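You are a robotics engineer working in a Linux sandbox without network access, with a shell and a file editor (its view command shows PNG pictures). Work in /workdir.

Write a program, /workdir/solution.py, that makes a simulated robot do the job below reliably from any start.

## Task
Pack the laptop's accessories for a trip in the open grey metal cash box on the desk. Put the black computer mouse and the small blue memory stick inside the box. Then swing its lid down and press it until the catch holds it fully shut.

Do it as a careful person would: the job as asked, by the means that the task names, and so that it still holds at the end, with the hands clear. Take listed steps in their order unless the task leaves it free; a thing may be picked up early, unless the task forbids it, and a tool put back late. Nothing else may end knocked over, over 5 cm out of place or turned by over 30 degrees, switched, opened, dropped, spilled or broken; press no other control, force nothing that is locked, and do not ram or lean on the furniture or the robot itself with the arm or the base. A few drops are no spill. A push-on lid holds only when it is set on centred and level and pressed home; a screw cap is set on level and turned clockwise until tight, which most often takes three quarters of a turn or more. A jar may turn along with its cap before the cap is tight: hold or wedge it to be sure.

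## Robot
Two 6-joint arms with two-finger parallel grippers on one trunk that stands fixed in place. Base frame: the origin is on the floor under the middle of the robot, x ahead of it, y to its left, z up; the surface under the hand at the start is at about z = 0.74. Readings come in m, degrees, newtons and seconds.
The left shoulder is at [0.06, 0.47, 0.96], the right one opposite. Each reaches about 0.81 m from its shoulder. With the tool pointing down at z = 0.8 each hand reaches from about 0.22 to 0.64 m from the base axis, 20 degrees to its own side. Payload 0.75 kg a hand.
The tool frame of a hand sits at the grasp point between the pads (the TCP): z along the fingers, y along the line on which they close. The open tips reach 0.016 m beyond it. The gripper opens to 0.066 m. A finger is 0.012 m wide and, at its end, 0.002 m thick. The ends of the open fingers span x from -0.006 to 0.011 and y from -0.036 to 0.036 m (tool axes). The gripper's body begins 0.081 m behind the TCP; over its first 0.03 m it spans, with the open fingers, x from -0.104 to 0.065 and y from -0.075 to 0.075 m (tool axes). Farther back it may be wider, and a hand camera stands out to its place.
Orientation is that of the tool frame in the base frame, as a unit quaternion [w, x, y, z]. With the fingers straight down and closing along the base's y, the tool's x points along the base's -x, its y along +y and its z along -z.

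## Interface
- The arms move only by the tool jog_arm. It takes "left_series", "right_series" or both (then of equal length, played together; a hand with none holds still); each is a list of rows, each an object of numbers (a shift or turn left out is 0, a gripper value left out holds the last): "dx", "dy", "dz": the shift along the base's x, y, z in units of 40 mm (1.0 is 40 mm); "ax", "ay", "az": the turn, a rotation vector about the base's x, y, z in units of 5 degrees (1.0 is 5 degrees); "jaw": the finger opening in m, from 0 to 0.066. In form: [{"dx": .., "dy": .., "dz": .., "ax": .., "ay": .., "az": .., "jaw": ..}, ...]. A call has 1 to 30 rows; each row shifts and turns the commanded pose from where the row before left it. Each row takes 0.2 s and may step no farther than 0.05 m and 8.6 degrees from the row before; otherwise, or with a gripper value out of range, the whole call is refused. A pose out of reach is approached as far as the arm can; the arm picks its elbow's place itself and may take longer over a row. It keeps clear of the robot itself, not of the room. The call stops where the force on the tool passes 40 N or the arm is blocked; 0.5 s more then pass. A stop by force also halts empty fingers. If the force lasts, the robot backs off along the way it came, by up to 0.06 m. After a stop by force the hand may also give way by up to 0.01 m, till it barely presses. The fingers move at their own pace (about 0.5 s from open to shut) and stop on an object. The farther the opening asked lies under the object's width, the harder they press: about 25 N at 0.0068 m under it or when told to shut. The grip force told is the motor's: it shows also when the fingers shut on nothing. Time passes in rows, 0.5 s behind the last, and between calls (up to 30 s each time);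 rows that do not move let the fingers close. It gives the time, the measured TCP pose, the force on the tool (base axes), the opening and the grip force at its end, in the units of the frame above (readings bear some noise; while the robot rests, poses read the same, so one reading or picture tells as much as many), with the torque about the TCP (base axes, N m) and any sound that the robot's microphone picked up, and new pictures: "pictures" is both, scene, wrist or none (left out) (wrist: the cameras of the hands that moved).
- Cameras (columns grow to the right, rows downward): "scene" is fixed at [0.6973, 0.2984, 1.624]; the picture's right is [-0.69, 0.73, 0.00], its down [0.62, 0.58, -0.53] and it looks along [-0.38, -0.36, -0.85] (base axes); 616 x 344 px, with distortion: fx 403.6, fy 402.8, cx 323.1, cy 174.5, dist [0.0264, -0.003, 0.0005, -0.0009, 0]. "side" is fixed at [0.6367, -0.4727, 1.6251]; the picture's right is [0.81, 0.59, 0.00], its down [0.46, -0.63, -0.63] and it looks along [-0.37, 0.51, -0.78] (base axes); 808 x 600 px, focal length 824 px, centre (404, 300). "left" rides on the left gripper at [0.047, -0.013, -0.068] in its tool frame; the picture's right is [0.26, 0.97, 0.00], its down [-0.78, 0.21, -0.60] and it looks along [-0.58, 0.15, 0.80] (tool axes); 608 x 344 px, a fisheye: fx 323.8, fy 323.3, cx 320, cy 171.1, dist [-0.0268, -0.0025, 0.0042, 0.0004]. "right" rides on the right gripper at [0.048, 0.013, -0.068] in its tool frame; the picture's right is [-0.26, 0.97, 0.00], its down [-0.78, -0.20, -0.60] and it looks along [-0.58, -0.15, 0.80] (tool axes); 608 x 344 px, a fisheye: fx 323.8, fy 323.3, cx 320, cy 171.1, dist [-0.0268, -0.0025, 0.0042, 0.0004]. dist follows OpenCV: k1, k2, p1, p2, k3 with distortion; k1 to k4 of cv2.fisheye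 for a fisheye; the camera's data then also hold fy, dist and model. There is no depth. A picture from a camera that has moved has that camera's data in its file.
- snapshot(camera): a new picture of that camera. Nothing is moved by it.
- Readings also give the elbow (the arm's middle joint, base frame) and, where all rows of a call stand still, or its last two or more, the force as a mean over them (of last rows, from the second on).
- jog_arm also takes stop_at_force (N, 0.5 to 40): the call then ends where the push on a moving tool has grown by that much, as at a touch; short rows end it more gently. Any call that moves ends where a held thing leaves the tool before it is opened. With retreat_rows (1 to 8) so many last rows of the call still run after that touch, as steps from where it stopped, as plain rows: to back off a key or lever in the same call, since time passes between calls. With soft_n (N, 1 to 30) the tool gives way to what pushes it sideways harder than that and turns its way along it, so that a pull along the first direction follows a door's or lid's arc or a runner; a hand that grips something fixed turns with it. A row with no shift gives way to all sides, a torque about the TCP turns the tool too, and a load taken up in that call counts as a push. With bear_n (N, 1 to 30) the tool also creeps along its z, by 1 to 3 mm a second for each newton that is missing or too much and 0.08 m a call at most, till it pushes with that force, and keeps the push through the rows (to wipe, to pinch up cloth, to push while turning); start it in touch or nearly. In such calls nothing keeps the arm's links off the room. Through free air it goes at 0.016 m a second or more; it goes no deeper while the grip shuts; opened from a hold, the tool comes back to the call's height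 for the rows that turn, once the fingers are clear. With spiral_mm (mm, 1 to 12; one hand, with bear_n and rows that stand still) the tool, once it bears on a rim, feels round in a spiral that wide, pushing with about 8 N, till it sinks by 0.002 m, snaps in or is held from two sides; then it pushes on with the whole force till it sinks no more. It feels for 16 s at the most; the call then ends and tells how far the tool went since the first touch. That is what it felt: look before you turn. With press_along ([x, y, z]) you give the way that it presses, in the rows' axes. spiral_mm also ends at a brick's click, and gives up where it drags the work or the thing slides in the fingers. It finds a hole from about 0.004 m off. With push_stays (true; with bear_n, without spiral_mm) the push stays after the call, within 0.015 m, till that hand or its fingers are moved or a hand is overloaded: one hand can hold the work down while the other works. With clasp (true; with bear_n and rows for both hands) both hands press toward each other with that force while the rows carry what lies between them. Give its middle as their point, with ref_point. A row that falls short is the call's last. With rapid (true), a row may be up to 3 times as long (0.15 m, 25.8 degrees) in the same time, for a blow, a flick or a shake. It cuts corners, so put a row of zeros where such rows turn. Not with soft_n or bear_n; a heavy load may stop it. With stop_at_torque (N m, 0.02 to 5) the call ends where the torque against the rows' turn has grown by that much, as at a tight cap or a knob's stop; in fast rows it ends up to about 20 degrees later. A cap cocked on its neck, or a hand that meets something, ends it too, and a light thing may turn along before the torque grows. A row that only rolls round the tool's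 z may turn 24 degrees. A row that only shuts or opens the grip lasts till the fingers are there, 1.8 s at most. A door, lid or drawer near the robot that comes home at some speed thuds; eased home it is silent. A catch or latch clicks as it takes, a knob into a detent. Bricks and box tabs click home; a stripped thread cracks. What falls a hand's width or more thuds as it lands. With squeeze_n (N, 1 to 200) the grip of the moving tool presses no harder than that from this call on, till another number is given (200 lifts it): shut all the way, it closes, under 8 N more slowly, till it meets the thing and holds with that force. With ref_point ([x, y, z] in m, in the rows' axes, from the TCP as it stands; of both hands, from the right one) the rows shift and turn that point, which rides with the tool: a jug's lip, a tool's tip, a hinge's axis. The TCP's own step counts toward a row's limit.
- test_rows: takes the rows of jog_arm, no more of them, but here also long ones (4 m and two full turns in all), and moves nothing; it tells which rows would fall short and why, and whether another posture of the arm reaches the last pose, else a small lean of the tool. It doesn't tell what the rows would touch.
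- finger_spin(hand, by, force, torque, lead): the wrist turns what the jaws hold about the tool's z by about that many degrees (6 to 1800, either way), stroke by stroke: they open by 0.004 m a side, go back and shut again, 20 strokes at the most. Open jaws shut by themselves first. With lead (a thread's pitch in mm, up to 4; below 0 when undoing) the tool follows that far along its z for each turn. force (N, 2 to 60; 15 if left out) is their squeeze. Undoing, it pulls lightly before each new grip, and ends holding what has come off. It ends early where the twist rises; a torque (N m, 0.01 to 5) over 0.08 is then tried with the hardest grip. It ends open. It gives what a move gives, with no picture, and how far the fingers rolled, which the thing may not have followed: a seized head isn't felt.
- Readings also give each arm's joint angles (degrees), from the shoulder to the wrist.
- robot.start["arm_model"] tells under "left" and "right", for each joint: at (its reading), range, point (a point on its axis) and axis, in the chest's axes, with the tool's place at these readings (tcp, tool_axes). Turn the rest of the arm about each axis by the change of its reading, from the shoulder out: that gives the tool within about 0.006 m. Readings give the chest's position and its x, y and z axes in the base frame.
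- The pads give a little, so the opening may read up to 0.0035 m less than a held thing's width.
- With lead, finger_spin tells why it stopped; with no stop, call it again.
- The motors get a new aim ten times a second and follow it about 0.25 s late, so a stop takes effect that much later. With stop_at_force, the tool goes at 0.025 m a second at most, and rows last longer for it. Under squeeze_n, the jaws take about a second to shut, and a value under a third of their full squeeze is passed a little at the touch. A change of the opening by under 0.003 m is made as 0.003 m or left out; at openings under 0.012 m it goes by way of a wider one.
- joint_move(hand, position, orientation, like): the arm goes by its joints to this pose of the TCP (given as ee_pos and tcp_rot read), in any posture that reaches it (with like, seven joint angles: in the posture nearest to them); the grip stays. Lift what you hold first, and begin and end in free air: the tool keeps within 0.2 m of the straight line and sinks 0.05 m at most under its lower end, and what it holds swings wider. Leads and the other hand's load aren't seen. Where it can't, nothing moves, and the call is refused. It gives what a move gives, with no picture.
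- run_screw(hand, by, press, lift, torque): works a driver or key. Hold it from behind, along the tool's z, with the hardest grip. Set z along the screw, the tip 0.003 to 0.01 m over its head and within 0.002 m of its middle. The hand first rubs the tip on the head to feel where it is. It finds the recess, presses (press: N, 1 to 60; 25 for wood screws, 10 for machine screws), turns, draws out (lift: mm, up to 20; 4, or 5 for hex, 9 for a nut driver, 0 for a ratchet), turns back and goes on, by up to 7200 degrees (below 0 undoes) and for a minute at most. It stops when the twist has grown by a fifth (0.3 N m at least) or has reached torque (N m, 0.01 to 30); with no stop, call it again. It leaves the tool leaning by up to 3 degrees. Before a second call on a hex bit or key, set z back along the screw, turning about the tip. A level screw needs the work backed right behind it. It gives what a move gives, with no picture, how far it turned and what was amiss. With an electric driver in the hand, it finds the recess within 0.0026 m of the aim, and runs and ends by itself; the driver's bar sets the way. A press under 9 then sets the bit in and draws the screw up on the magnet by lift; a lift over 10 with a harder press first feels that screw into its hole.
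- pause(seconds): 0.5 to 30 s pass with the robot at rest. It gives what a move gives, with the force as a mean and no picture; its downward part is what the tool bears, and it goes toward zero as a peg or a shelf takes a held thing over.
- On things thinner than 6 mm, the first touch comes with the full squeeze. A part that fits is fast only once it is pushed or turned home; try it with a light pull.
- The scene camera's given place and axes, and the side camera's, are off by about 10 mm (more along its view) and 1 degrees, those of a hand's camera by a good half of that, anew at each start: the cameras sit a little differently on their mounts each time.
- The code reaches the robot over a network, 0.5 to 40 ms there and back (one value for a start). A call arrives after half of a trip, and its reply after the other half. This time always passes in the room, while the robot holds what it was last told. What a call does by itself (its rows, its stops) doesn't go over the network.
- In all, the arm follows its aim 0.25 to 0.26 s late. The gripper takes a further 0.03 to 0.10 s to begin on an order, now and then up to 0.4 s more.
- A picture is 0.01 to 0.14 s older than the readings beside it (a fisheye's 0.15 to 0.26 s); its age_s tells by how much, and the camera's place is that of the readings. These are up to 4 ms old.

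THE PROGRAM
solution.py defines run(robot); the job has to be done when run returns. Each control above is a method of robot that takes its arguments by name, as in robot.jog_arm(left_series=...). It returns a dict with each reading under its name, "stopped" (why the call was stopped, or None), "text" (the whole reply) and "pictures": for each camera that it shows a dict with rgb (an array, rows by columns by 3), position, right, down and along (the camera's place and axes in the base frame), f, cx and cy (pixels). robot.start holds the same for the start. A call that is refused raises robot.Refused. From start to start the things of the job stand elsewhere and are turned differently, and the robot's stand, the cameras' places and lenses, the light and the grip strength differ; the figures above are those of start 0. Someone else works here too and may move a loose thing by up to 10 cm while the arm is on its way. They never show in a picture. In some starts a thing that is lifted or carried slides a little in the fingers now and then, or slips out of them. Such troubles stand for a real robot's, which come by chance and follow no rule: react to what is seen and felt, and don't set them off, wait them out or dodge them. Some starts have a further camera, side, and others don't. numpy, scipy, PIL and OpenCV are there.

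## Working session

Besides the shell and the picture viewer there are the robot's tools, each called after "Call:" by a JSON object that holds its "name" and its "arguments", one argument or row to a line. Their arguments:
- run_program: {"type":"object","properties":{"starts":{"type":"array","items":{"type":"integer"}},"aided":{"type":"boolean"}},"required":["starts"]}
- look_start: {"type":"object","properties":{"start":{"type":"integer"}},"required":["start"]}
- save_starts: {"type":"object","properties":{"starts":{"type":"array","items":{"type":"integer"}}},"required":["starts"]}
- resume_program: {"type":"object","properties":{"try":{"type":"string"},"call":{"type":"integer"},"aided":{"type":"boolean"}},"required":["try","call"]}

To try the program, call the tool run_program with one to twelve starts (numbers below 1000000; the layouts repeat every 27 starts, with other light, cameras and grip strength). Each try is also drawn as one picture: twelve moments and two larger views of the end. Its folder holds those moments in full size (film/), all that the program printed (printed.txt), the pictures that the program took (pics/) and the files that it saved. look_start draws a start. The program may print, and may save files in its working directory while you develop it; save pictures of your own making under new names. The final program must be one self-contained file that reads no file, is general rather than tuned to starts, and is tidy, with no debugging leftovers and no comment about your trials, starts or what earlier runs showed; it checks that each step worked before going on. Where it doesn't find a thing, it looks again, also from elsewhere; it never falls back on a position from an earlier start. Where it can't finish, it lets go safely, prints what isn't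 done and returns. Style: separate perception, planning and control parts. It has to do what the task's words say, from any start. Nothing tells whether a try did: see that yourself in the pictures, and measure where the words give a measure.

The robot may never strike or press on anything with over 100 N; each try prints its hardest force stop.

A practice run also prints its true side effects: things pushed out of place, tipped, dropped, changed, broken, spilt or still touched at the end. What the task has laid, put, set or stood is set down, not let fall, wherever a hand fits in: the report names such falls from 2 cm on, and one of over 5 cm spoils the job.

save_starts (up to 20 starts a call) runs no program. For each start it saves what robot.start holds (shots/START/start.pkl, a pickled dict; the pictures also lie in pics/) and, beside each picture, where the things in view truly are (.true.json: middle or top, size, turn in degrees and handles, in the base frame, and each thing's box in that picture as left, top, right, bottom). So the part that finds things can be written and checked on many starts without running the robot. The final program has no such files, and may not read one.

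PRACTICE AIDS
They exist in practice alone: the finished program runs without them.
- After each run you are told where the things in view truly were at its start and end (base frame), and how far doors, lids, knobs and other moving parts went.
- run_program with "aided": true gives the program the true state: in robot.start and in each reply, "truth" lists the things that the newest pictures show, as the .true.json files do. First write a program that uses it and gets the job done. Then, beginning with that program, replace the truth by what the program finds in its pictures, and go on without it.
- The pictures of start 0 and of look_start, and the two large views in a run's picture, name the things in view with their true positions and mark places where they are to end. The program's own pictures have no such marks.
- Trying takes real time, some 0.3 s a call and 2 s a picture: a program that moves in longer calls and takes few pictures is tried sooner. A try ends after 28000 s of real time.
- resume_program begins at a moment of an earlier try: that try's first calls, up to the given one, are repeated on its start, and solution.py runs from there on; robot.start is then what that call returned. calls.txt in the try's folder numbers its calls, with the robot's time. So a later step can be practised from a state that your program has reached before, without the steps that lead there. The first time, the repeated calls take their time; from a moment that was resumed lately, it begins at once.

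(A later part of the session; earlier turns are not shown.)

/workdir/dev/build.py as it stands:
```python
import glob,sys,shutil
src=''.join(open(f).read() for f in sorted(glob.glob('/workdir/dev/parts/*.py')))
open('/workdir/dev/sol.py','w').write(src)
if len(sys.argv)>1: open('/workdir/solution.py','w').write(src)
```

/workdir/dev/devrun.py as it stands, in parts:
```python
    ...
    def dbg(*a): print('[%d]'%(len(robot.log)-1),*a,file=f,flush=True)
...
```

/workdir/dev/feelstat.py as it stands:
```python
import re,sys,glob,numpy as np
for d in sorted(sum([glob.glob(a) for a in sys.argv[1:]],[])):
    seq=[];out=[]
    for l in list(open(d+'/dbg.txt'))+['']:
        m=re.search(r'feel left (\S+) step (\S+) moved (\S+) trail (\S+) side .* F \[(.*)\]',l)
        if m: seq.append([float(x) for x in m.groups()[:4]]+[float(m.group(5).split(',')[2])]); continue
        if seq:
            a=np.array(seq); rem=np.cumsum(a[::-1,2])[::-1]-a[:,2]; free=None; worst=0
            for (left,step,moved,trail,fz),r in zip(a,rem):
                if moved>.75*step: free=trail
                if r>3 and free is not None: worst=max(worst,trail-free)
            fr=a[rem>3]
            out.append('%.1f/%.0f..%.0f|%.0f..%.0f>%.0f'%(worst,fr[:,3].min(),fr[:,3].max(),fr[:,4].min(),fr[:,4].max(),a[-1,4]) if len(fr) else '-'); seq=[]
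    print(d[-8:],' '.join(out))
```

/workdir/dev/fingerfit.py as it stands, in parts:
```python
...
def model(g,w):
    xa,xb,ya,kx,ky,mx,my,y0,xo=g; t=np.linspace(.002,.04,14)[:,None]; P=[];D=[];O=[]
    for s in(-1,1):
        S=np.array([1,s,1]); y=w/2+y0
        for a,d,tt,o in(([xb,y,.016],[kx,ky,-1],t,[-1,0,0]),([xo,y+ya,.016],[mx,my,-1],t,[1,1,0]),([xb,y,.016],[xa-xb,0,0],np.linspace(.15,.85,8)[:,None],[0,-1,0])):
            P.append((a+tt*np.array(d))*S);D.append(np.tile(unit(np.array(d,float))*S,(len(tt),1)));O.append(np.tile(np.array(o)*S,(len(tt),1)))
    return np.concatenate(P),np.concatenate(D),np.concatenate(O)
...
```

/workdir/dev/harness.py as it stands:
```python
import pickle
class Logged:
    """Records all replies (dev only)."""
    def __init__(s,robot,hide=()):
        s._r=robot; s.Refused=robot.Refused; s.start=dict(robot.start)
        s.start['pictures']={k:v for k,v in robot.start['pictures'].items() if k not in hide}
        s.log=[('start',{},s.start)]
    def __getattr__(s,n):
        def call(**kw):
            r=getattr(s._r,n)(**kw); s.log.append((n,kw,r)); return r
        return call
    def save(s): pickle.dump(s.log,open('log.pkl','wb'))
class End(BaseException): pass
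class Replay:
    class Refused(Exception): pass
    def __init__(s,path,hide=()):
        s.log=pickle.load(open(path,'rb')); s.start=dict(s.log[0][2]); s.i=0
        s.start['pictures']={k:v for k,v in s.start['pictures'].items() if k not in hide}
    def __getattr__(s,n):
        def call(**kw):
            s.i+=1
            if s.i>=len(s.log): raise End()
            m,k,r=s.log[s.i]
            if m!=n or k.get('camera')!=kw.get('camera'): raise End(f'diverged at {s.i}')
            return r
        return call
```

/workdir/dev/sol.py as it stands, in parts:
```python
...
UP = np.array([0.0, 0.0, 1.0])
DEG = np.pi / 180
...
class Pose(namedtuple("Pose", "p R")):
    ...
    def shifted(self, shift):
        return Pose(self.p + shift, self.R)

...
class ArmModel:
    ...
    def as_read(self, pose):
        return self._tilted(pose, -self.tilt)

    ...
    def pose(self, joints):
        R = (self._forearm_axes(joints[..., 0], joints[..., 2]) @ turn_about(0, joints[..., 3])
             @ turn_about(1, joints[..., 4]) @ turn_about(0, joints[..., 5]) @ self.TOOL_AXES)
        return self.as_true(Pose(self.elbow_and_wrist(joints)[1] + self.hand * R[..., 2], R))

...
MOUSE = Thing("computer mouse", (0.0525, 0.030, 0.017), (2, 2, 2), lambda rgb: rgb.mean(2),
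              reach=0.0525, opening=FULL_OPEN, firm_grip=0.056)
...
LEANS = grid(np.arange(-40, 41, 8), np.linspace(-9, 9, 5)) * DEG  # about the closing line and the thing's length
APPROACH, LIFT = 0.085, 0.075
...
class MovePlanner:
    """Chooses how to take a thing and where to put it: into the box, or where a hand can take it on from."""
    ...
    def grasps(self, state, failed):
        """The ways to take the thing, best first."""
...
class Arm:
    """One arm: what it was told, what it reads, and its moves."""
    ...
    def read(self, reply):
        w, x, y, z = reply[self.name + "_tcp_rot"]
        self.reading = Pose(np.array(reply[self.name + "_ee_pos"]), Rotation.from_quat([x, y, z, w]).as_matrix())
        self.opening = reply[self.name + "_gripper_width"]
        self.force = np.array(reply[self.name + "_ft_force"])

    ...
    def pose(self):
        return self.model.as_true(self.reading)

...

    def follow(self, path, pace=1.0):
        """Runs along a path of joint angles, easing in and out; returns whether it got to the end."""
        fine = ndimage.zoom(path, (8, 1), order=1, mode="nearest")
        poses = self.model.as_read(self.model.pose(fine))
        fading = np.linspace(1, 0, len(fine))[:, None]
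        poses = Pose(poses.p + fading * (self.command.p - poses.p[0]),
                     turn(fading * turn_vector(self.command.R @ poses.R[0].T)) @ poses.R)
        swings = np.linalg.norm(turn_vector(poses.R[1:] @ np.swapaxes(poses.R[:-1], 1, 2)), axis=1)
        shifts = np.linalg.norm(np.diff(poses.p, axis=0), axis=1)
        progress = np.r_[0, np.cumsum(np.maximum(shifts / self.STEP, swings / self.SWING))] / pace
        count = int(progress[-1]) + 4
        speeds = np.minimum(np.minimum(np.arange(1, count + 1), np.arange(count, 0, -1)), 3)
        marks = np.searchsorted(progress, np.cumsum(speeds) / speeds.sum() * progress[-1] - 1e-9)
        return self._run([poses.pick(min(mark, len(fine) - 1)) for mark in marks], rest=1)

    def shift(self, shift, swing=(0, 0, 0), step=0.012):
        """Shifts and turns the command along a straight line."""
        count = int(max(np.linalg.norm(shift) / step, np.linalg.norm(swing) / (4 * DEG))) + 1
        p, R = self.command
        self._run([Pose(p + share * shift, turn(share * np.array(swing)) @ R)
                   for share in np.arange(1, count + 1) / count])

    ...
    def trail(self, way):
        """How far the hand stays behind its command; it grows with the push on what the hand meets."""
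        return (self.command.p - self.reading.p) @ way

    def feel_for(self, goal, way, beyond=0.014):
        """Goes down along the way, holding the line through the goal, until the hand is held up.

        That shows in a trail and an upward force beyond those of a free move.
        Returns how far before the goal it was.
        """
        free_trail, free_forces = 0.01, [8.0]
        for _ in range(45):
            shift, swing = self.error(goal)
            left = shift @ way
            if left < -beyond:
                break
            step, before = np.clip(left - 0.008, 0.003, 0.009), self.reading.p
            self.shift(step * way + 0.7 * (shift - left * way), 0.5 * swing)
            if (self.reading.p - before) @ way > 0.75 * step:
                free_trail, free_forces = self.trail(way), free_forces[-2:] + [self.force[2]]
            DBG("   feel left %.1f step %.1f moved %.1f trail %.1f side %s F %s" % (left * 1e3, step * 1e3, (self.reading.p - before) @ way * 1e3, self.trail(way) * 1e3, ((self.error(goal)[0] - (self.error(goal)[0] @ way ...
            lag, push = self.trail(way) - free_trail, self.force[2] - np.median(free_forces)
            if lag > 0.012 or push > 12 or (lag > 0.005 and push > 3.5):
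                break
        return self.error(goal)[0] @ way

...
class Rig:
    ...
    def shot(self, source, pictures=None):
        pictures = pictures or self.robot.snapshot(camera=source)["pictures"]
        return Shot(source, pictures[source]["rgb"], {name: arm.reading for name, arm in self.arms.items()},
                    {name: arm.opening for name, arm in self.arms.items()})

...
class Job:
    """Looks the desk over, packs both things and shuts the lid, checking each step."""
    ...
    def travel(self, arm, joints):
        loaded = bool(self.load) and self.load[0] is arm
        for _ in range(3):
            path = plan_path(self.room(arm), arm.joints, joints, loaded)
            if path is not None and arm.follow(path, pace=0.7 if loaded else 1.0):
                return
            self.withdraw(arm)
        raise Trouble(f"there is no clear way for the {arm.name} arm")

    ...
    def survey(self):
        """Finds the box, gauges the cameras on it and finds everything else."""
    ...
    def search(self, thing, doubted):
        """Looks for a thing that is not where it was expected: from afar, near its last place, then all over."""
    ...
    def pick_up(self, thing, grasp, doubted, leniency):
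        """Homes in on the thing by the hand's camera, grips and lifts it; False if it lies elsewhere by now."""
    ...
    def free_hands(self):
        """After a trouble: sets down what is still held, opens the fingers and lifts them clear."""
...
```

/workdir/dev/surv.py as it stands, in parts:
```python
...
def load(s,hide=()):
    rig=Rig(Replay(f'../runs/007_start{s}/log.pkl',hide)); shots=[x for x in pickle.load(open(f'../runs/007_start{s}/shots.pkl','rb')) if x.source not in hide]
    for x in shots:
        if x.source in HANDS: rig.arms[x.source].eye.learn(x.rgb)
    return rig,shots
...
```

```bash
cd /workdir && cat > dev/brief.sh <<'EOF'
#!/bin/bash
for d in "$@"; do echo -n "== ${d##*_} "; grep -v "feel left\|back left\|box check\|survey\|  close\|contents\|PRINT Done" $d/dbg.txt | sed -E 's/^\[[0-9]+\] +//; s/computer mouse \[[^]]*\]/\n M/; s/memory stick \[[^]]*\]/\n S/; s/to \[[^]]*\]/to/; s/plan_swing ([a-z]+).*/\n swing \1/; s/plan_press ([a-z]+).*/press \1/; s/array//g; s/ +/ /g' | tr '\n' ';' | sed 's/; M/\n M/g; s/; S/\n S/g; s/; swing/\n swing/g; s/;;/;/g' | cut -c1-420; echo; done
EOF
chmod +x dev/brief.sh; dev/brief.sh runs/011*; python dev/feelstat.py 'runs/011*'
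```

```text
== start103 
 M left [-8. -9.] 335;touch short -0.2;grip 0.0589 [ 0.4 0. -0.2];to in box;PRINT Trying again: the left arm stopped in row 8 (left hand): the force on the tool passed its limit at 40 N (the readings are from after the stop).;rests short 60.9 0.0552;
 M left [-8. -9.] 325;touch short -0.1;grip 0.0589 [0.2 0.3 0.5];PRINT Trying again: the left arm stopped in row 7 (left hand): the held thing left the tool.;PRINT Left for later: the left arm stopped in row 4 (left hand): the force on the tool passed its limit at 40 N (the readings are from after the stop).;
 S left [ 8. -4.] 112;touch short 2.4;grip 0.0169 [-0.5 -0.3 2.7];to in box;rests short 8.9 0.0168;
 M left [-8. -9.] 316;touch short -0.3;grip 0.0594 [ 1.9 0.2 -0.4];to in box;rests short 5.2 0.0591;
 swing left;swung 1 [-3. -0. -1.];press right;pressed 0 6.2 [ 1.5 2.9 20.4];lid [([0.6 , 0.76, 0.69]), ([0.37, 0.33])];

== start56 
 M left [32. -4.] 206;touch short -0.9;grip 0.0586 [-0.4 0.7 -0.4];to in box;rests short 0.3 0.058;
 S left [0. 0.] 254;
 S left [0. 0.] 257;touch short 0.8;grip 0.0168 [-0.3 -0.6 1.3];to relay;rests short 1.3 0.0168;
 S right [-24. 0.] 420;touch short 0.9;grip 0.0168 [2.3 2.3 1.1];to in box;rests short 1.2 0.0168;
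 swing right;swung 1 [ 3. 5. -0.];press right;pressed 1 11.0 [ 5.2 4.4 19.9];lid [([0.6 , 0.61, 0.64]), ([0.35, 0.43, 0.35])];

== start59 
 M left [8. 4.] 102;touch short -0.9;grip 0.0596 [-1.8 0.3 -1.2];to in box;rests short -0.5 0.0596;
 S left [16. 0.] 307;
 S left [0. 0.] 306;touch short 0.6;grip 0.0172 [-5.9 -1. 1.3];to relay;rests short 1.6 0.017;
 S right [-8. 0.] 30;touch short 1.7;grip 0.0172 [2.2 2.4 1.3];to in box;rests short 2.1 0.017;
 swing left;swung 1 [ 0. -4. 18.];press right;pressed 0 8.8 [ 1.2 -1.2 22.6];lid [([0.62, 0.68, 0.7 ]), ([0.31, 0.3 , 0.33])];

== start60 
 M left [16. 4.] 178;
 M left [-16. -9.] -4;touch short -1.5;grip 0.0588 [ 0.8 -0.5 -1. ];to in box;PRINT Trying again: the left arm stopped in row 15 (left hand): the held thing left the tool.;
 M left [16. 9.] 176;touch short -1.5;grip 0.0564 [ 3.7 2.9 -0.5];to in box;rests short 54.2 0.057;PRINT Trying another place: the computer mouse met something on its way down.;to in box;rests short 4.6 0.057;
 S right [-24. 0.] 89;touch short -4.8;grip 0.017 [ 2.9 -5.1 -5.7];to in box;rests short 7.3 0.0168;
 swing right;swung 1 [ 2. 6. -0.];press right;pressed 1 7.0 [ 4.8 3.2 20.8];lid [([0.66, 0.57, 0.65]), ([0.32, 0.35])];

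== start61 
 M left [-8. 0.] 308;touch short 3.3;grip 0.0588 [1.7 0.2 3.5];to relay;rests short 4.7 0.0588;
 M right [-16. 0.] 420;touch short -2.1;grip 0.0588 [ 2.1 -0.3 -1.6];to in box;rests short 62.2 0.0588;PRINT Trying another place: the computer mouse met something on its way down.;to in box;rests short 1.3 0.0588;
 S left [0. 0.] 11;touch short 2.2;grip 0.0168 [-0.7 -2.9 2.5];to relay;rests short 2.9 0.0168;
 S right [-16. 0.] 389;touch short -0.5;grip 0.0168 [ 0.2 -1. -0.2];to in box;rests short 63.5 0.0168;PRINT Trying another place: the memory stick met something on its way down.;to in box;rests short 0.8 0.0168;
 swing right;swung 1 [ 4. 3. -0.];press right;pressed 1 6.4 [-4.6 -5.3 24.9];lid [([0.59, 0.64, 0.67]), ([0.33, 0.43, 0.4 ])];

== start91 
 M left [8. 9.] 334;touch short 1.0;grip 0.0589 [-2.8 -1.1 2.1];to relay;rests short 1.6 0.0581;
 M left [32. 0.] 62;
 M left [32. 0.] 61;touch short 0.7;grip 0.0589 [ 0.5 -0.4 1.5];to in box;rests short 5.4 0.0578;
 S right [16. 4.] 139;touch short 2.4;grip 0.0173 [0.4 2.5 2. ];to in box;rests short 3.8 0.017;
 swing left;swung 1 [ 1. -5. -2.];press right;pressed 0 8.6 [-1.3 -0.7 23.1];lid [([0.75, 0.71, 0.72]), ([0.38, 0.39, 0.32])];

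start103 0.8/-22..3|-6..5>12 0.0/-13..-13|-2..-2>-0 0.0/7..10|3..6>10 0.0/5..8|5..6>20 6.9/-3..5|2..5>9 0.0/1..3|3..5>12 0.0/-19..3|-3..5>9 0.0/5..6|4..6>22
_start56 1.5/2..5|5..6>15 2.5/-22..2|-4..5>9 0.0/6..8|4..5>19 2.7/4..8|3..6>12 0.0/1..2|4..5>12 5.6/-3..3|2..5>8 3.2/-1..2|0..6>8
_start59 0.8/1..2|4..5>12 2.8/-17..1|-1..4>8 0.0/8..9|6..7>20 0.0/4..6|4..6>12 0.0/0..2|4..6>14 0.0/2..6|3..6>16 0.0/6..6|5..6>23
_start60 0.0/5..7|4..6>12 2.7/9..12|4..6>10 0.0/-18..-15|-4..-3>-0 3.0/-17..9|-4..5>9 1.0/0..1|4..5>11 0.0/-7..4|-1..6>9 0.0/1..3|2..6>14
_start61 0.0/-2..-1|3..5>9 2.8/-18..4|-4..4>8 0.0/-16..3|-3..4>12 0.0/-18..-18|-3..-3>1 0.0/-10..4|-4..5>13 0.0/4..6|5..7>25 4.0/-2..4|4..6>14 0.0/0..4|4..6>12 0.0/-15..-15|-2..-2>5 3.2/-16..3|-3..5>9 4.7/1..6|1..6>10
_start91 5.1/4..9|3..7>12 1.1/5..7|3..5>12 0.0/7..8|6..6>14 0.0/-1..6|4..6>5 0.0/-0..2|4..5>13 0.0/2..5|3..6>14 0.0/4..6|3..6>24
```

```bash
cd /workdir && cat > dev/calls.py <<'EOF'
import sys,pickle,numpy as np
log=pickle.load(open(sys.argv[1]+'/log.pkl','rb'))
for i in range(int(sys.argv[2]),int(sys.argv[3])+1):
    n,k,r=log[i]
    if n!='jog_arm': print(i,k.get('camera')); continue
    h='left' if 'left_series' in k else 'right'
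    rows=k[h+'_series']; d=np.sum([[x.get(c,0) for c in('dx','dy','dz')] for x in rows],0)*40
    print(i,h[0],len(rows),d.round(),(np.array(r[h+'_ee_pos'])*1e3).round(1),r[h+'_gripper_width'],r[h+'_grasp_force'],r[h+'_ft_force'],np.round(np.array(r[h+'_joint angles'])[[0,1,3,4,5,6]]).astype(int),rows[0].get('jaw',''),(r['stopped'] or '')[:60],r.get('heard') or '')
EOF
grep -n "PRINT\|grip\| to \|rests" runs/011_start103/dbg.txt | cut -c1-90 | head -8; python dev/calls.py runs/011_start103 36 48;  python dev/calls.py runs/011_start103 72 82
```

```text
19:[48]   grip 0.0589 [ 0.4  0.  -0.2]
20:[49]  to [ 2.760e-01 -6.500e-02  5.572e+00  4.000e-03] in box
21:[50] PRINT Trying again: the left arm stopped in row 8 (left hand): the force on the to
26:[57]   rests short 60.9 0.0552
41:[92]   grip 0.0589 [0.2 0.3 0.5]
42:[93] PRINT Trying again: the left arm stopped in row 7 (left hand): the held thing left
43:[96] PRINT Left for later: the left arm stopped in row 4 (left hand): the force on the 
56:[117]   grip 0.0169 [-0.5 -0.3  2.7]
36 l 1 [ 2.  2. -9.] [550.8 123.9 801.2] 0.0659 0.1 [-17.6, 13.7, -1.5] [38 60 42 -9 74 20]   
37 l 1 [-2.  3. -9.] [552.7 125.5 800.6] 0.0659 0.0 [9.7, -8.2, 3.8] [38 60 42 -9 73 21]   
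38 l 1 [-3.  2. -9.] [550.  129.5 791.9] 0.0659 0.2 [10.4, -9.6, 3.3] [38 60 44 -9 72 21]   
39 l 1 [ 0.  0. -9.] [549.2 130.4 784.8] 0.0659 0.1 [-23.5, 17.0, 3.0] [38 60 44 -9 72 21]   
40 l 1 [ 2.  0. -9.] [548.5 131.1 774.5] 0.0659 0.0 [-22.6, 17.5, 4.6] [38 62 44 -9 71 21]   
41 l 1 [ 3. -0. -5.] [552.4 130.3 768.5] 0.0659 0.1 [-26.8, 18.7, 3.8] [38 63 42 -9 71 21]   
42 l 1 [ 0.  1. -3.] [553.1 131.7 766.5] 0.0659 0.0 [-24.8, 18.5, 4.4] [37 63 42 -9 71 21]   
43 l 1 [ 0. -0. -3.] [553.7 130.2 763.7] 0.0659 0.1 [-27.3, 19.9, 3.2] [37 64 40 -9 72 20]   
44 l 1 [ 0.  1. -3.] [554.7 130.5 763. ] 0.0659 0.2 [4.7, -4.6, 4.0] [37 64 41 -9 72 20]   
45 l 1 [-0.  1. -3.] [554.6 130.5 761.9] 0.0658 0.1 [5.0, -5.1, 11.7] [37 64 41 -9 72 20]   
46 l 1 [-0.  1. -3.] [554.8 130.4 761.8] 0.0657 0.0 [-9.8, 6.4, 11.7] [37 64 41 -9 71 20]   
47 l 1 [-2. -1.  9.] [554.5 130.8 762. ] 0.0659 0.1 [12.1, -10.4, 3.5] [37 64 42 -9 71 21]   
48 l 2 [0. 0. 0.] [553.9 131.5 761.7] 0.0589 33.0 [24.6, -20.6, 3.5] [ 37  64  42 -10  70  21] 0.0  
72 l 1 [ 2. -0.  4.] [543.5 120.5 810.6] 0.0659 0.0 [-20.0, 14.3, -2.1] [38 58 44 -8 74 11]   
73 left
74 l 2 [  6.   1. -12.] [550.8 122.  807.2] 0.0659 0.0 [-25.0, 18.2, 2.4] [38 59 43 -8 73 11]   
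75 l 1 [-0. -0. -9.] [550.5 122.5 799.1] 0.0659 0.0 [-24.5, 18.2, 3.6] [38 60 42 -8 73 11]   
76 left
77 l 1 [-2. -1. -2.] [552.  121.2 797.8] 0.0659 0.2 [8.7, -6.8, 4.3] [38 60 42 -8 72 12]   
78 l 1 [-3.  1. -1.] [549.  123.1 793.2] 0.0659 0.0 [10.5, -7.1, 2.1] [38 60 43 -8 72 12]   
79 l 1 [-1. -1.  3.] [547.3 123.8 790.9] 0.0659 0.1 [15.6, -10.8, -0.4] [38 60 44 -8 72 12]   
80 l 1 [ 1. -2.  6.] [544.7 123.3 790.7] 0.0659 0.0 [-4.0, 3.5, -3.6] [38 60 44 -8 72 12]   
81 l 1 [ 3. -1.  6.] [546.2 122.2 794.6] 0.0659 0.1 [-7.7, 4.7, -3.2] [38 60 43 -8 73 12]   
82 l 1 [ 3.  1. -8.] [551.3 117.9 800.8] 0.0659 0.1 [-24.6, 17.4, 2.6] [38 60 42 -8 73 11]   
```

View /workdir/runs/011_start103/film.png

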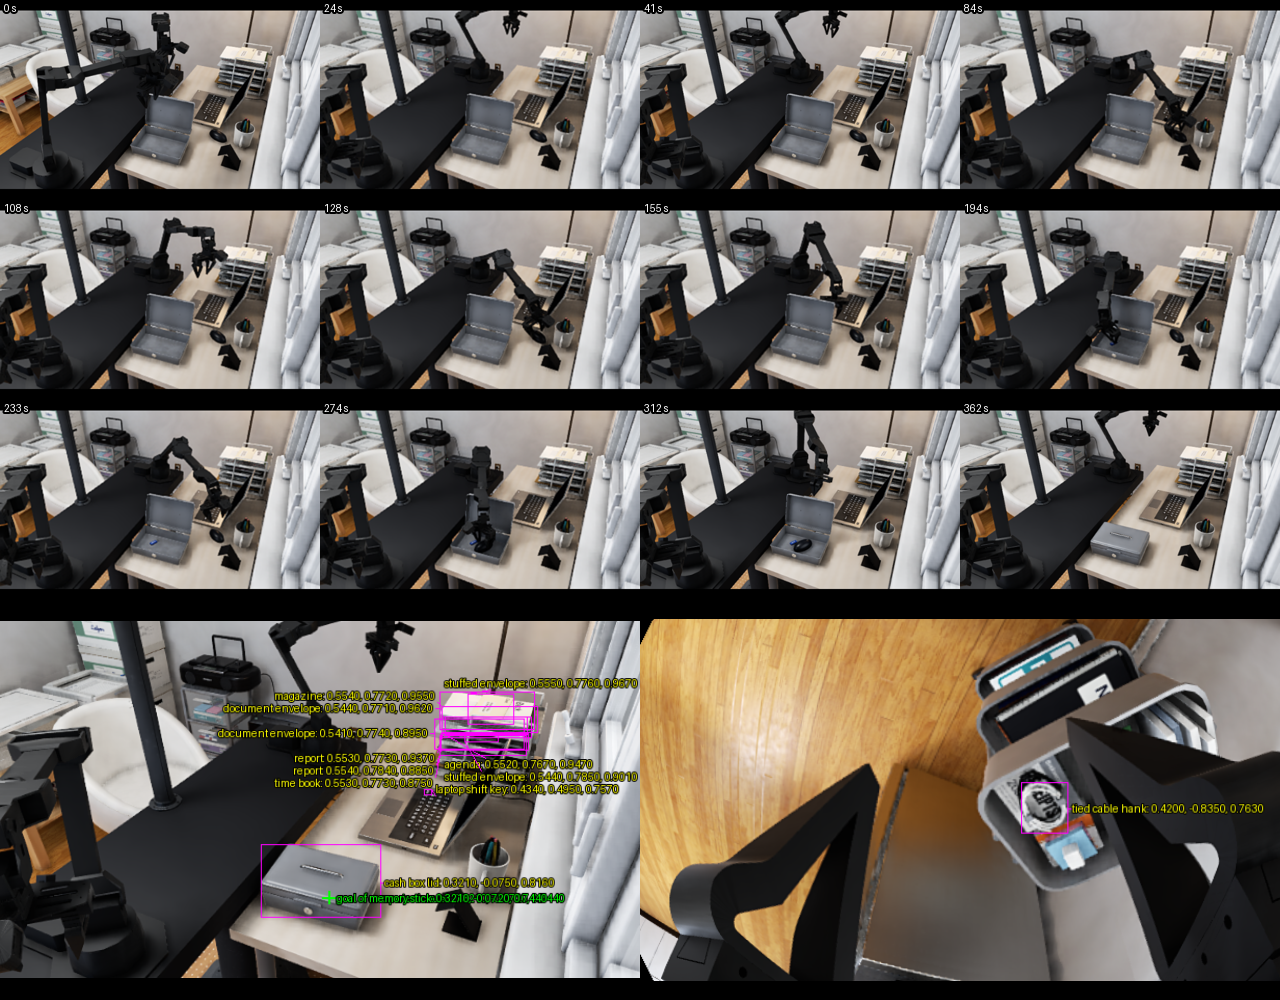

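```bash
cd /workdir && python dev/calls.py runs/011_start103 49 60;  python dev/calls.py runs/011_start103 91 97; grep -n "PRINT\|grip" runs/011_start60/dbg.txt | cut -c1-90 | head -3; python - <<'EOF'
import pickle,numpy as np
for run,idx in (('011_start103',(50,96)),):
    log=pickle.load(open(f'/workdir/runs/{run}/log.pkl','rb'))
    for i in idx:
        print(np.round([[x.get(c,0)*s for c,s in zip(('dx','dy','dz','ax','ay','az'),(40,40,40,5,5,5))] for x in log[i][1]['left_series'][:9]]).astype(int).tolist())
EOF
```

```text
49 l 7 [ -3. -11.  74.] [545.4 129.3 804.3] 0.0552 27.6 [-2.0, 1.5, -9.6] [38 63 36 -9 81 20]   
50 l 30 [-242. -232.   25.] [577.   61.  862.5] 0.0552 27.6 [-7.0, 5.9, -0.7] [ 41  59  34 -10  66  18]  stopped in row 8 (left hand): the force on the tool passed i 
51 l 9 [-28.  60. -27.] [545.  122.7 820.2] 0.0552 27.6 [11.2, -9.1, -5.9] [38 59 39 -8 78 14]   
52 l 2 [ 3. -2. 14.] [546.2 123.1 827.6] 0.0552 28.1 [2.8, -3.1, -8.0] [38 59 38 -8 80 13]   
53 l 1 [ 2. -2.  8.] [549.  121.1 837.9] 0.0552 27.2 [16.7, -13.7, -5.3] [38 58 38 -8 80 13]   
54 l 1 [ 0.  1. -9.] [550.4 119.9 835.2] 0.0552 27.8 [27.8, -22.9, -2.2] [38 58 38 -8 78 13]   
55 l 1 [-1.  2. -9.] [548.6 123.8 821.8] 0.0552 27.3 [30.3, -23.9, -5.0] [38 58 42 -8 76 13]   
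56 l 1 [ 1.  1. -9.] [550.3 122.9 822. ] 0.0552 27.3 [-2.5, 1.7, -3.4] [38 58 42 -8 75 14]   
57 l 1 [ 0.  1. -9.] [552.  123.3 822.2] 0.0552 27.7 [-6.3, 3.4, -0.2] [38 58 42 -8 75 14]   
58 l 1 [-0. -0.  0.] [552.2 123.3 822.2] 0.0552 28.0 [-6.2, 3.3, 0.3] [38 58 42 -8 75 14]   
59 l 2 [0. 0. 0.] [553.4 123.4 821. ] 0.0659 0.1 [7.3, -6.5, 0.0] [38 58 42 -8 74 14] 0.066  
60 l 7 [ -4. -10.  74.] [552.9 114.3 898.4] 0.0659 0.1 [-18.8, 16.6, -4.0] [38 58 26 -8 89 13]   
91 l 2 [-3. -1. 13.] [556.2 123.2 762.1] 0.0659 0.0 [15.3, -11.2, -0.1] [37 64 41 -8 70 12]   
92 l 2 [0. 0. 0.] [555.1 124.2 762.3] 0.0589 32.6 [25.4, -20.1, -0.2] [38 64 41 -8 70 12] 0.0  
93 l 7 [ -5. -10.  74.] [545.2 118.6 814.9] 0.0 25.4 [17.9, -14.8, 1.7] [38 61 36 -8 80 12]  stopped in row 7 (left hand): the held thing left the tool;  
94 l 3 [-2. -4. 25.] [546.1 115.9 839.2] 0.0 25.2 [-18.5, 16.3, -3.3] [39 62 31 -8 85 11]   
95 l 2 [0. 0. 0.] [546.5 114.8 840.5] 0.0659 0.1 [17.0, -13.1, 2.0] [39 62 31 -8 85 11] 0.066  
96 l 15 [-125.   49.  242.] [542.6 121.1 847.7] 0.0659 0.1 [-24.7, 19.7, 0.2] [38 59 34 -8 84 14]  stopped in row 4 (left hand): the force on the tool passed i 
97 l 2 [0. 0. 0.] [545.  118.5 846.9] 0.0358 0.1 [7.0, -4.3, 4.2] [38 60 33 -8 85 14] 0.036  
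17:[55]   grip 0.0588 [ 0.8 -0.5 -1. ]
19:[57] PRINT Trying again: the left arm stopped in row 15 (left hand): the held thing lef
34:[91]   grip 0.0564 [ 3.7  2.9 -0.5]
[[4, -7, 5, -1, -2, -1], [4, -7, 5, -1, -2, -1], [7, -13, 12, -2, -4, -1], [5, -12, 10, -2, -3, -1], [4, -12, 11, -2, -3, -1], [4, -13, 12, -2, -3, -2], [2, -10, 10, -2, -2, -1], [2, -14, 12, -2, -3, -2], [1, -13, 11, -2, -3, -2]]
[[1, 3, 11, -1, 0, 2], [1, 4, 14, -1, -1, 3], [0, 8, 25, -2, -1, 4], [-2, 7, 21, -1, -1, 3], [-5, 8, 24, -1, 0, 3], [-7, 7, 22, -1, 0, 1], [-11, 6, 22, -1, 1, -1], [-14, 2, 20, -1, 1, -4], [-16, -3, 16, -1, 2, -5]]
```

```bash
cd /workdir && python dev/calls.py runs/011_start60 54 59; sed -n 18,22p runs/011_start60/dbg.txt | cut -c1-120; grep "computer mouse \[" runs/011_start60/dbg.txt; cd dev && python - <<'EOF'
def sub(f,a,b):
    p='parts/'+f; s=open(p).read(); assert s.count(a)==1,(f,a,s.count(a)); open(p,'w').write(s.replace(a,b))
sub('50_control.py','''            if (self.reading.p - before) @ way > 0.75 * step:
''','''            if (self.reading.p - before) @ way > 0.75 * step and self.force[2] > 2:
''')
sub('50_control.py','''                free_trail, free_forces = self.trail(way), free_forces[-2:] + [self.force[2]]''','''                free_trail, free_forces = max(self.trail(way), 0), free_forces[-2:] + [self.force[2]]''')
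sub('50_control.py','''    def follow(self, path, pace=1.0):
        """Runs along a path of joint angles, easing in and out; returns whether it got to the end."""
''','''    def follow(self, path, pace=1.0, sag=0.0):
        """Runs along a path of joint angles, easing in and out; returns whether it got to the end.

        It aims higher than the path by the sag.
        """
''')
sub('50_control.py','''        poses = self.model.as_read(self.model.pose(fine))
''','''        poses = self.model.as_read(self.model.pose(fine)).shifted(sag * UP)
''')
sub('60_job.py','''            if path is not None and arm.follow(path, pace=0.7 if loaded else 1.0):
                return
''','''            if path is not None and (arm.follow(path, pace=0.7 if loaded else 1.0, sag=0.015 if loaded else 0.008)
                                     or np.abs(arm.joints - joints).max() < 6 * DEG):
                return
''')
EOF
python build.py; cat > ../solution.py <<'EOF'
import sys
sys.path.insert(0,'/workdir/dev')
import sol,numpy as np
from sol import *
from harness import Logged
def run(robot):
    robot=Logged(robot,()); f=open('dbg.txt','w')
    def dbg(*a): print('[%d]'%(len(robot.log)-1),*a,file=f,flush=True)
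    sol.DBG=dbg
    job=Job(robot); job.survey(); out=[]
    for roll in (9,-9,0,9,-9,4.5,9,-9,0,-4.5):
      for k in range(3):
        st=job.desk.things[MOUSE]; P=MovePlanner(job.models,job.desk,MOUSE,[])
        G=[g for g in P.grasps(st,[]) if abs(LEANS[g.lean][1]/DEG-roll)<.1]
        if not G: break
        g=G[0]; arm=job.rig.arms[g.hand]; tag='%d/%g'%(round(LEANS[g.lean][0]/DEG),roll)
        try:
            if not job.pick_up(MOUSE,g,[],0.01): continue
            w=[robot.log[-2][2][g.hand+'_gripper_width'],arm.opening]
            arm.shift(np.array([-.05,.02,.03]),(0,0,.3)); arm.shift(-np.array([-.05,.02,.03]),(0,0,-.3)); w.append(arm.opening)
            job.free_hands(); out.append(tag+' '+','.join('%.1f'%(x*1e3) for x in w))
        except Trouble as t:
            out.append(tag+' '+str(t)[13:70]); job.free_hands(); job.search(MOUSE,[])
        break
    print(' | '.join(out)); robot.save()
EOF
```

```text
54 l 1 [-3. -2.  9.] [436.5 101.4 761.4] 0.0655 0.0 [7.9, -10.7, 3.1] [ 50  48  74 -18  56  65]   
55 l 2 [0. 0. 0.] [435.3 103.  761.8] 0.0588 22.1 [-1.8, 2.8, 1.5] [ 50  48  74 -18  57  65] 0.0  
56 l 7 [  1. -11.  74.] [430.6  98.2 811.6] 0.0542 21.8 [-0.2, 1.6, -9.5] [ 51  45  70 -17  67  62]   
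57 l 30 [ -97. -177.    5.] [438.4 -12.  876.5] 0.0 16.7 [-11.0, 15.4, -2.6] [ 55  46  56 -11  60  10]  stopped in row 15 (left hand): the held thing left the tool; 
58 l 30 [-88. 616. 247.] [ 359.9  604.2 1130.9] 0.0 16.1 [11.5, 5.9, 7.6] [-32 -13  92  12  90  11]   
59 l 8 [-149.   34.  -34.] [ 207.2  636.2 1103.8] 0.0 16.4 [8.0, 8.6, 7.3] [-51 -26 107   3  98   1]   
[56]  to [ 3.530e-01 -9.000e-02  4.492e+00  4.000e-03] in box
[57] PRINT Trying again: the left arm stopped in row 15 (left hand): the held thing left the tool.
[63] computer mouse [ 0.539  0.097 -0.065  0.   ] left [16.  9.] 176
[72]   close [-0.4  6.9 -1.   0. ] support 0.94
[77]   close [-1.1  1.   0.4  0. ] support 0.97
[19] computer mouse [ 0.528  0.088 -0.04   0.   ] left [16.  4.] 178
[31] computer mouse [ 0.44   0.095 -0.069  0.   ] left [-16.  -9.] -4
[63] computer mouse [ 0.539  0.097 -0.065  0.   ] left [16.  9.] 176
[184]   contents computer mouse [ 0.351 -0.101  1.62   0.   ]
```

Call:
{"name": "run_program", "arguments": {
  "starts": [43,52,53],
  "aided": true
}}

```text
start 43: the program ran to its end; ended at 444 s after 409 calls; force stops 0; side effects: none; picture: runs/012_start43/film.png
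truly, at the start (base frame, m): computer mouse middle [0.494, 0.137, 0.757], turned 176.0 degrees; cash box top [0.36, -0.067, 0.744], turned -130.0 degrees; memory stick middle [0.308, 0.128, 0.744], turned 136.0 degrees; cash box lid middle [0.46, -0.15, 0.874], turned to 105.0 degrees (shut 0.0, open 105.0); cash box middle [0.36, -0.067, 0.766], turned -130.0 degrees; laptop enter key middle [0.507, 0.292, 0.757], slid to -0.0 (shut 0.0, open 0.001); laptop period key middle [0.484, 0.338, 0.757], slid to -0.0 (shut 0.0, open 0.001)
truly, at the end (base frame, m): computer mouse middle [0.457, 0.155, 0.757], turned 150.0 degrees; cash box top [0.36, -0.067, 0.744], turned -130.0 degrees; memory stick middle [0.308, 0.128, 0.744], turned 136.0 degrees; cash box lid middle [0.46, -0.15, 0.874], turned to 105.0 degrees (shut 0.0, open 105.0); laptop enter key middle [0.507, 0.292, 0.757], slid to -0.0 (shut 0.0, open 0.001); laptop period key middle [0.484, 0.338, 0.757], slid to -0.0 (shut 0.0, open 0.001); laptop semicolon key middle [0.507, 0.327, 0.757], slid to -0.0 (shut 0.0, open 0.001); laptop comma key middle [0.484, 0.361, 0.757], slid to -0.0 (shut 0.0, open 0.001); laptop l key middle [0.507, 0.349, 0.757], slid to -0.0 (shut 0.0, open 0.001); laptop delete key middle [0.552, 0.288, 0.757], slid to -0.0 (shut 0.0, open 0.001); laptop p key middle [0.529, 0.327, 0.757], slid to -0.0 (shut 0.0, open 0.001); laptop m key middle [0.484, 0.383, 0.757], slid to -0.0 (shut 0.0, open 0.001); laptop k key middle [0.507, 0.372, 0.757], slid to -0.0 (shut 0.0, open 0.001); laptop o key middle [0.529, 0.349, 0.757], slid to -0.0 (shut 0.0, open 0.001); laptop zero key middle [0.552, 0.327, 0.757], slid to -0.0 (shut 0.0, open 0.001); laptop power button middle [0.582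, 0.27, 0.757], slid to -0.0 (shut 0.0, open 0.001)
truly, parts that move: cash box lid turns from 0 (shut) to 105 (open) degrees: 105 at the start, 105 to 105 on the way, 105 at the end; laptop enter key slides from 0 (shut) to 1 (open) mm: -0 at the start, -0 to -0 on the way, -0 at the end; laptop period key slides from 0 (shut) to 1 (open) mm: -0 at the start, -0 to -0 on the way, -0 at the end; laptop delete key slides from 0 (shut) to 1 (open) mm: -0 at the start, -0 to -0 on the way, -0 at the end; laptop power button slides from 0 (shut) to 1 (open) mm: -0 at the start, -0 to -0 on the way, -0 at the end; laptop semicolon key slides from 0 (shut) to 1 (open) mm: -0 at the start, -0 to -0 on the way, -0 at the end; laptop p key slides from 0 (shut) to 1 (open) mm: -0 at the start, -0 to -0 on the way, -0 at the end; laptop zero key slides from 0 (shut) to 1 (open) mm: -0 at the start, -0 to -0 on the way, -0 at the end
-8/9 59.4,59.4,59.4 | -8/-9 stopped in row 7 (left hand): the held thing left the too | -16/0 58.8,58.8,58.8 | -8/9 59.4,59.6,59.0 | -8/-9 stopped in row 7 (left hand): the held thing left the too | -8/4.5 59.2,59.2,59.2 | -8/9 59.6,59.4,59.4 | -8/-9 stopped in row 6 (left hand): the held thing left the too | -16/0 58.8,58.8,58.8 | -8/-4.5 stopped in row 6 (left hand): the held thing left the too

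start 52: the program ran to its end; ended at 478 s after 407 calls; force stops 0; side effects: none; picture: runs/012_start52/film.png
truly, at the start (base frame, m): computer mouse middle [0.504, 0.161, 0.757], turned -106.0 degrees; cash box top [0.416, -0.079, 0.744], turned -91.0 degrees; memory stick middle [0.343, 0.201, 0.744], turned -38.0 degrees; cash box lid middle [0.546, -0.082, 0.874], turned to 105.0 degrees (shut 0.0, open 105.0); cash box middle [0.416, -0.079, 0.766], turned -91.0 degrees; laptop enter key middle [0.607, 0.292, 0.757], slid to -0.0 (shut 0.0, open 0.001); laptop period key middle [0.584, 0.338, 0.757], slid to -0.0 (shut 0.0, open 0.001)
truly, at the end (base frame, m): computer mouse middle [0.495, 0.112, 0.757], turned -108.0 degrees; cash box top [0.416, -0.079, 0.744], turned -91.0 degrees; memory stick middle [0.343, 0.201, 0.744], turned -38.0 degrees; cash box lid middle [0.546, -0.082, 0.874], turned to 105.0 degrees (shut 0.0, open 105.0); laptop enter key middle [0.607, 0.292, 0.757], slid to -0.0 (shut 0.0, open 0.001); cash box middle [0.416, -0.079, 0.766], turned -91.0 degrees; laptop delete key middle [0.652, 0.288, 0.757], slid to -0.0 (shut 0.0, open 0.001); laptop semicolon key middle [0.607, 0.327, 0.757], slid to -0.0 (shut 0.0, open 0.001); laptop period key middle [0.584, 0.338, 0.757], slid to -0.0 (shut 0.0, open 0.001); laptop power button middle [0.682, 0.27, 0.757], slid to -0.0 (shut 0.0, open 0.001); laptop p key middle [0.629, 0.327, 0.757], slid to -0.0 (shut 0.0, open 0.001); laptop l key middle [0.607, 0.349, 0.757], slid to -0.0 (shut 0.0, open 0.001); laptop comma key middle [0.584, 0.361, 0.757], slid to -0.0 (shut 0.0, open 0.001); laptop zero key middle [0.652, 0.327, 0.757], slid to -0.0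 (shut 0.0, open 0.001); laptop o key middle [0.629, 0.349, 0.757], slid to -0.0 (shut 0.0, open 0.001); laptop k key middle [0.607, 0.372, 0.757], slid to -0.0 (shut 0.0, open 0.001)
truly, parts that move: cash box lid turns from 0 (shut) to 105 (open) degrees: 105 at the start, 105 to 105 on the way, 105 at the end; laptop enter key slides from 0 (shut) to 1 (open) mm: -0 at the start, -0 to -0 on the way, -0 at the end; laptop period key slides from 0 (shut) to 1 (open) mm: -0 at the start, -0 to -0 on the way, -0 at the end; laptop semicolon key slides from 0 (shut) to 1 (open) mm: -0 at the start, -0 to -0 on the way, -0 at the end; laptop delete key slides from 0 (shut) to 1 (open) mm: -0 at the start, -0 to -0 on the way, -0 at the end; laptop p key slides from 0 (shut) to 1 (open) mm: -0 at the start, -0 to -0 on the way, -0 at the end; laptop comma key slides from 0 (shut) to 1 (open) mm: -0 at the start, -0 to -0 on the way, -0 at the end; laptop l key slides from 0 (shut) to 1 (open) mm: -0 at the start, -0 to -0 on the way, -0 at the end
8/9 59.6,59.6,59.6 | -16/-9 stopped in row 6 (left hand): the held thing left the too | -16/0 58.7,58.7,58.3 | 8/9 stopped in row 7 (left hand): the held thing left the too | -16/-9 stopped in row 6 (left hand): the held thing left the too | 24/4.5 59.4,59.4,59.4 | 24/9 59.2,59.2,58.3 | -24/-9 stopped in row 7 (left hand): the held thing left the too | 16/0 58.7,58.7,58.7 | -16/-4.5 59.0,59.0,59.0

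start 53: the program ran to its end; ended at 504 s after 467 calls; force stops 0; side effects: none; picture: runs/012_start53/film.png
truly, at the start (base frame, m): computer mouse middle [0.563, 0.146, 0.757], turned 175.0 degrees; cash box top [0.37, -0.035, 0.744], turned -168.0 degrees; memory stick middle [0.371, 0.161, 0.744], turned -144.0 degrees; cash box lid middle [0.396, -0.162, 0.874], turned to 105.0 degrees (shut 0.0, open 105.0); cash box middle [0.37, -0.035, 0.766], turned -168.0 degrees; laptop enter key middle [0.507, 0.292, 0.757], slid to -0.0 (shut 0.0, open 0.001); laptop period key middle [0.484, 0.338, 0.757], slid to -0.0 (shut 0.0, open 0.001); laptop semicolon key middle [0.507, 0.327, 0.757], slid to -0.0 (shut 0.0, open 0.001); laptop comma key middle [0.484, 0.361, 0.757], slid to -0.0 (shut 0.0, open 0.001); laptop l key middle [0.507, 0.349, 0.757], slid to -0.0 (shut 0.0, open 0.001); laptop delete key middle [0.552, 0.288, 0.757], slid to -0.0 (shut 0.0, open 0.001); laptop p key middle [0.529, 0.327, 0.757], slid to -0.0 (shut 0.0, open 0.001); laptop m key middle [0.484, 0.383, 0.757], slid to -0.0 (shut 0.0, open 0.001); laptop k key middle [0.507, 0.372, 0.757], slid to -0.0 (shut 0.0, open 0.001); laptop o key middle [0.529, 0.349, 0.757], slid to -0.0 (shut 0.0, open 0.001); laptop power button middle [0.582, 0.27, 0.757], slid to -0.0 (shut 0.0, open 0.001)
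truly, at the end (base frame, m): computer mouse middle [0.606, 0.156, 0.757], turned -172.0 degrees; cash box top [0.37, -0.035, 0.744], turned -168.0 degrees; memory stick middle [0.371, 0.161, 0.744], turned -144.0 degrees; cash box lid middle [0.396, -0.162, 0.874], turned to 105.0 degrees (shut 0.0, open 105.0); ballpoint pen middle [0.711, 0.179, 0.818], turned 15.0 degrees; pencil middle [0.716, 0.197, 0.822], turned -45.0 degrees; laptop power button middle [0.582, 0.27, 0.757], slid to -0.0 (shut 0.0, open 0.001); pen mug middle [0.73, 0.168, 0.792], turned 0.0 degrees; laptop delete key middle [0.552, 0.288, 0.757], slid to -0.0 (shut 0.0, open 0.001); laptop enter key middle [0.507, 0.292, 0.757], slid to -0.0 (shut 0.0, open 0.001); phone stand middle [0.699, 0.025, 0.783], turned -90.0 degrees; laptop zero key middle [0.552, 0.327, 0.757], slid to -0.0 (shut 0.0, open 0.001); laptop p key middle [0.529, 0.327, 0.757], slid to -0.0 (shut 0.0, open 0.001); laptop semicolon key middle [0.507, 0.327, 0.757], slid to -0.0 (shut 0.0, open 0.001); laptop nine key middle [0.552, 0.349, 0.757], slid to -0.0 (shut 0.0, open 0.001); laptop o key middle [0.529, 0.349, 0.757], slid to -0.0 (shut 0.0, open 0.001)
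truly, parts that move: cash box lid turns from 0 (shut) to 105 (open) degrees: 105 at the start, 105 to 105 on the way, 105 at the end; laptop enter key slides from 0 (shut) to 1 (open) mm: -0 at the start, -0 to -0 on the way, -0 at the end; laptop period key slides from 0 (shut) to 1 (open) mm: -0 at the start, -0 to -0 on the way, -0 at the end; laptop semicolon key slides from 0 (shut) to 1 (open) mm: -0 at the start, -0 to -0 on the way, -0 at the end; laptop comma key slides from 0 (shut) to 1 (open) mm: -0 at the start, -0 to -0 on the way, -0 at the end; laptop l key slides from 0 (shut) to 1 (open) mm: -0 at the start, -0 to -0 on the way, -0 at the end; laptop delete key slides from 0 (shut) to 1 (open) mm: -0 at the start, -0 to -0 on the way, -0 at the end; laptop p key slides from 0 (shut) to 1 (open) mm: -0 at the start, -0 to -0 on the way, -0 at the end
-8/9 59.4,59.4,59.4 | -16/-9 58.3,55.4,55.4 | -8/0 58.9,58.9,58.9 | -8/9 59.4,59.4,59.4 | -16/-9 58.3,55.6,55.6 | -8/4.5 59.1,59.1,59.1 | -8/9 stopped in row 7 (left hand): the held thing left the too | 16/-9 59.4,59.4,59.4 | 24/0 stopped in row 1 (left hand): the held thing left the too | 16/-4.5 59.1,59.1,58.6
```

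```bash
cd /workdir && grep -n "grip\|touch" runs/012_start43/dbg.txt | tr '\n' ' ' | sed 's/  */ /g' | cut -c1-900; cat > solution.py <<'EOF'
import sys
sys.path.insert(0,'/workdir/dev')
import sol,numpy as np
from sol import *
from harness import Logged
def run(robot):
    robot=Logged(robot,()); f=open('dbg.txt','w')
    def dbg(*a): print('[%d]'%(len(robot.log)-1),*a,file=f,flush=True)
    sol.DBG=dbg
    job=Job(robot); job.survey(); out=[]
    shift=Arm.shift
    def slow(self,s,*a,**k):
        if job.load and abs(np.linalg.norm(s)-LIFT)<1e-6:
            job.rig.shot(self.name); job.rig.shot('side')
            for i in range(5):
                shift(self,s/5); job.rig.shot(self.name); job.rig.shot('side'); dbg('lift',self.pose.p.round(4),self.opening)
        else: shift(self,s,*a,**k)
    Arm.shift=slow
    for roll in (-9,0,9):
      for k in range(3):
        st=job.desk.things[MOUSE]; P=MovePlanner(job.models,job.desk,MOUSE,[])
        G=[g for g in P.grasps(st,[]) if abs(LEANS[g.lean][1]/DEG-roll)<.1]
        g=G[0]; arm=job.rig.arms[g.hand]; tag='%d/%g'%(round(LEANS[g.lean][0]/DEG),roll)
        try:
            if not job.pick_up(MOUSE,g,[],0.01): continue
            w=[arm.opening]
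            job.free_hands(); out.append(tag+' '+','.join('%.1f'%(x*1e3) for x in w))
        except Trouble as t:
            out.append(tag+' '+str(t)[13:70]); job.free_hands(); job.search(MOUSE,[])
        break
    print(' | '.join(out)); robot.save()
EOF
```

```text
13:[41] touch short -0.2 14:[43] grip 0.0594 [ 1.8 1.7 -0.7] 44:[87] touch short -0.3 45:[89] grip 0.058 [-2.5 -1.9 0.5] 58:[117] touch short -1.2 59:[119] grip 0.0588 [-1.4 -2.7 -0.4] 85:[159] touch short -0.1 86:[161] grip 0.0594 [ 1.3 0.6 -0.2] 112:[201] touch short -0.9 113:[203] grip 0.0588 [-2.3 -1.3 -0.1] 126:[229] touch short -0.2 127:[231] grip 0.0592 [-3.2 -0.9 -0.1] 153:[273] touch short 0.3 154:[275] grip 0.0596 [ 1.1 -0.1 0.1] 180:[324] touch short -0.7 181:[326] grip 0.059 [-1.2 -0. -0.1] 193:[354] touch short -0.9 194:[356] grip 0.0588 [ 1.7 -0.1 -1.1] 221:[400] touch short -1.1 222:[402] grip 0.0592 [ 0.9 -0.4 -0.6] 
```

Call:
{"name": "run_program", "arguments": {
  "starts": [43],
  "aided": true
}}

```text
start 43: the program ran to its end; ended at 212 s after 193 calls; force stops 0; side effects: none; picture: runs/013_start43/film.png
truly, at the start (base frame, m): computer mouse middle [0.494, 0.137, 0.757], turned 176.0 degrees; cash box top [0.36, -0.067, 0.744], turned -130.0 degrees; memory stick middle [0.308, 0.128, 0.744], turned 136.0 degrees; cash box lid middle [0.46, -0.15, 0.874], turned to 105.0 degrees (shut 0.0, open 105.0); cash box middle [0.36, -0.067, 0.766], turned -130.0 degrees; laptop enter key middle [0.507, 0.292, 0.757], slid to -0.0 (shut 0.0, open 0.001); laptop period key middle [0.484, 0.338, 0.757], slid to -0.0 (shut 0.0, open 0.001)
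truly, at the end (base frame, m): computer mouse middle [0.562, 0.207, 0.757], turned 170.0 degrees; cash box top [0.36, -0.067, 0.744], turned -130.0 degrees; memory stick middle [0.308, 0.128, 0.744], turned 136.0 degrees; cash box lid middle [0.46, -0.15, 0.874], turned to 105.0 degrees (shut 0.0, open 105.0); laptop power button middle [0.581, 0.272, 0.757], slid to -0.0 (shut 0.0, open 0.001); laptop delete key middle [0.551, 0.29, 0.757], slid to -0.0 (shut 0.0, open 0.001); laptop enter key middle [0.506, 0.294, 0.757], slid to -0.0 (shut 0.0, open 0.001); ballpoint pen middle [0.711, 0.179, 0.818], turned 15.0 degrees; laptop zero key middle [0.551, 0.329, 0.757], slid to -0.0 (shut 0.0, open 0.001); ballpoint pen middle [0.726, 0.165, 0.818], turned 75.0 degrees; pen mug middle [0.73, 0.168, 0.792], turned 0.0 degrees; laptop nine key middle [0.551, 0.351, 0.757], slid to -0.0 (shut 0.0, open 0.001); laptop o key middle [0.529, 0.351, 0.757], slid to -0.0 (shut 0.0, open 0.001); laptop eight key middle [0.551, 0.374, 0.757], slid to -0.0 (shut 0.0, open 0.001); laptop i key middle [0.529, 0.374, 0.757], slid to -0.0 (shut 0.0, open 0.001); laptop seven key middle [0.551, 0.396, 0.757], slid to -0.0 (shut 0.0, open 0.001)
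truly, parts that move: cash box lid turns from 0 (shut) to 105 (open) degrees: 105 at the start, 105 to 105 on the way, 105 at the end; laptop enter key slides from 0 (shut) to 1 (open) mm: -0 at the start, -0 to -0 on the way, -0 at the end; laptop period key slides from 0 (shut) to 1 (open) mm: -0 at the start, -0 to -0 on the way, -0 at the end; laptop delete key slides from 0 (shut) to 1 (open) mm: -0 at the start, -0 to -0 on the way, -0 at the end; laptop power button slides from 0 (shut) to 1 (open) mm: -0 at the start, -0 to -0 on the way, -0 at the end; laptop semicolon key slides from 0 (shut) to 1 (open) mm: -0 at the start, -0 to -0 on the way, -0 at the end; laptop p key slides from 0 (shut) to 1 (open) mm: -0 at the start, -0 to -0 on the way, -0 at the end; laptop zero key slides from 0 (shut) to 1 (open) mm: -0 at the start, -0 to -0 on the way, -0 at the end
-8/-9 stopped in row 2 (left hand): the held thing left the too | -16/0 57.6 | 16/9 55.8
```

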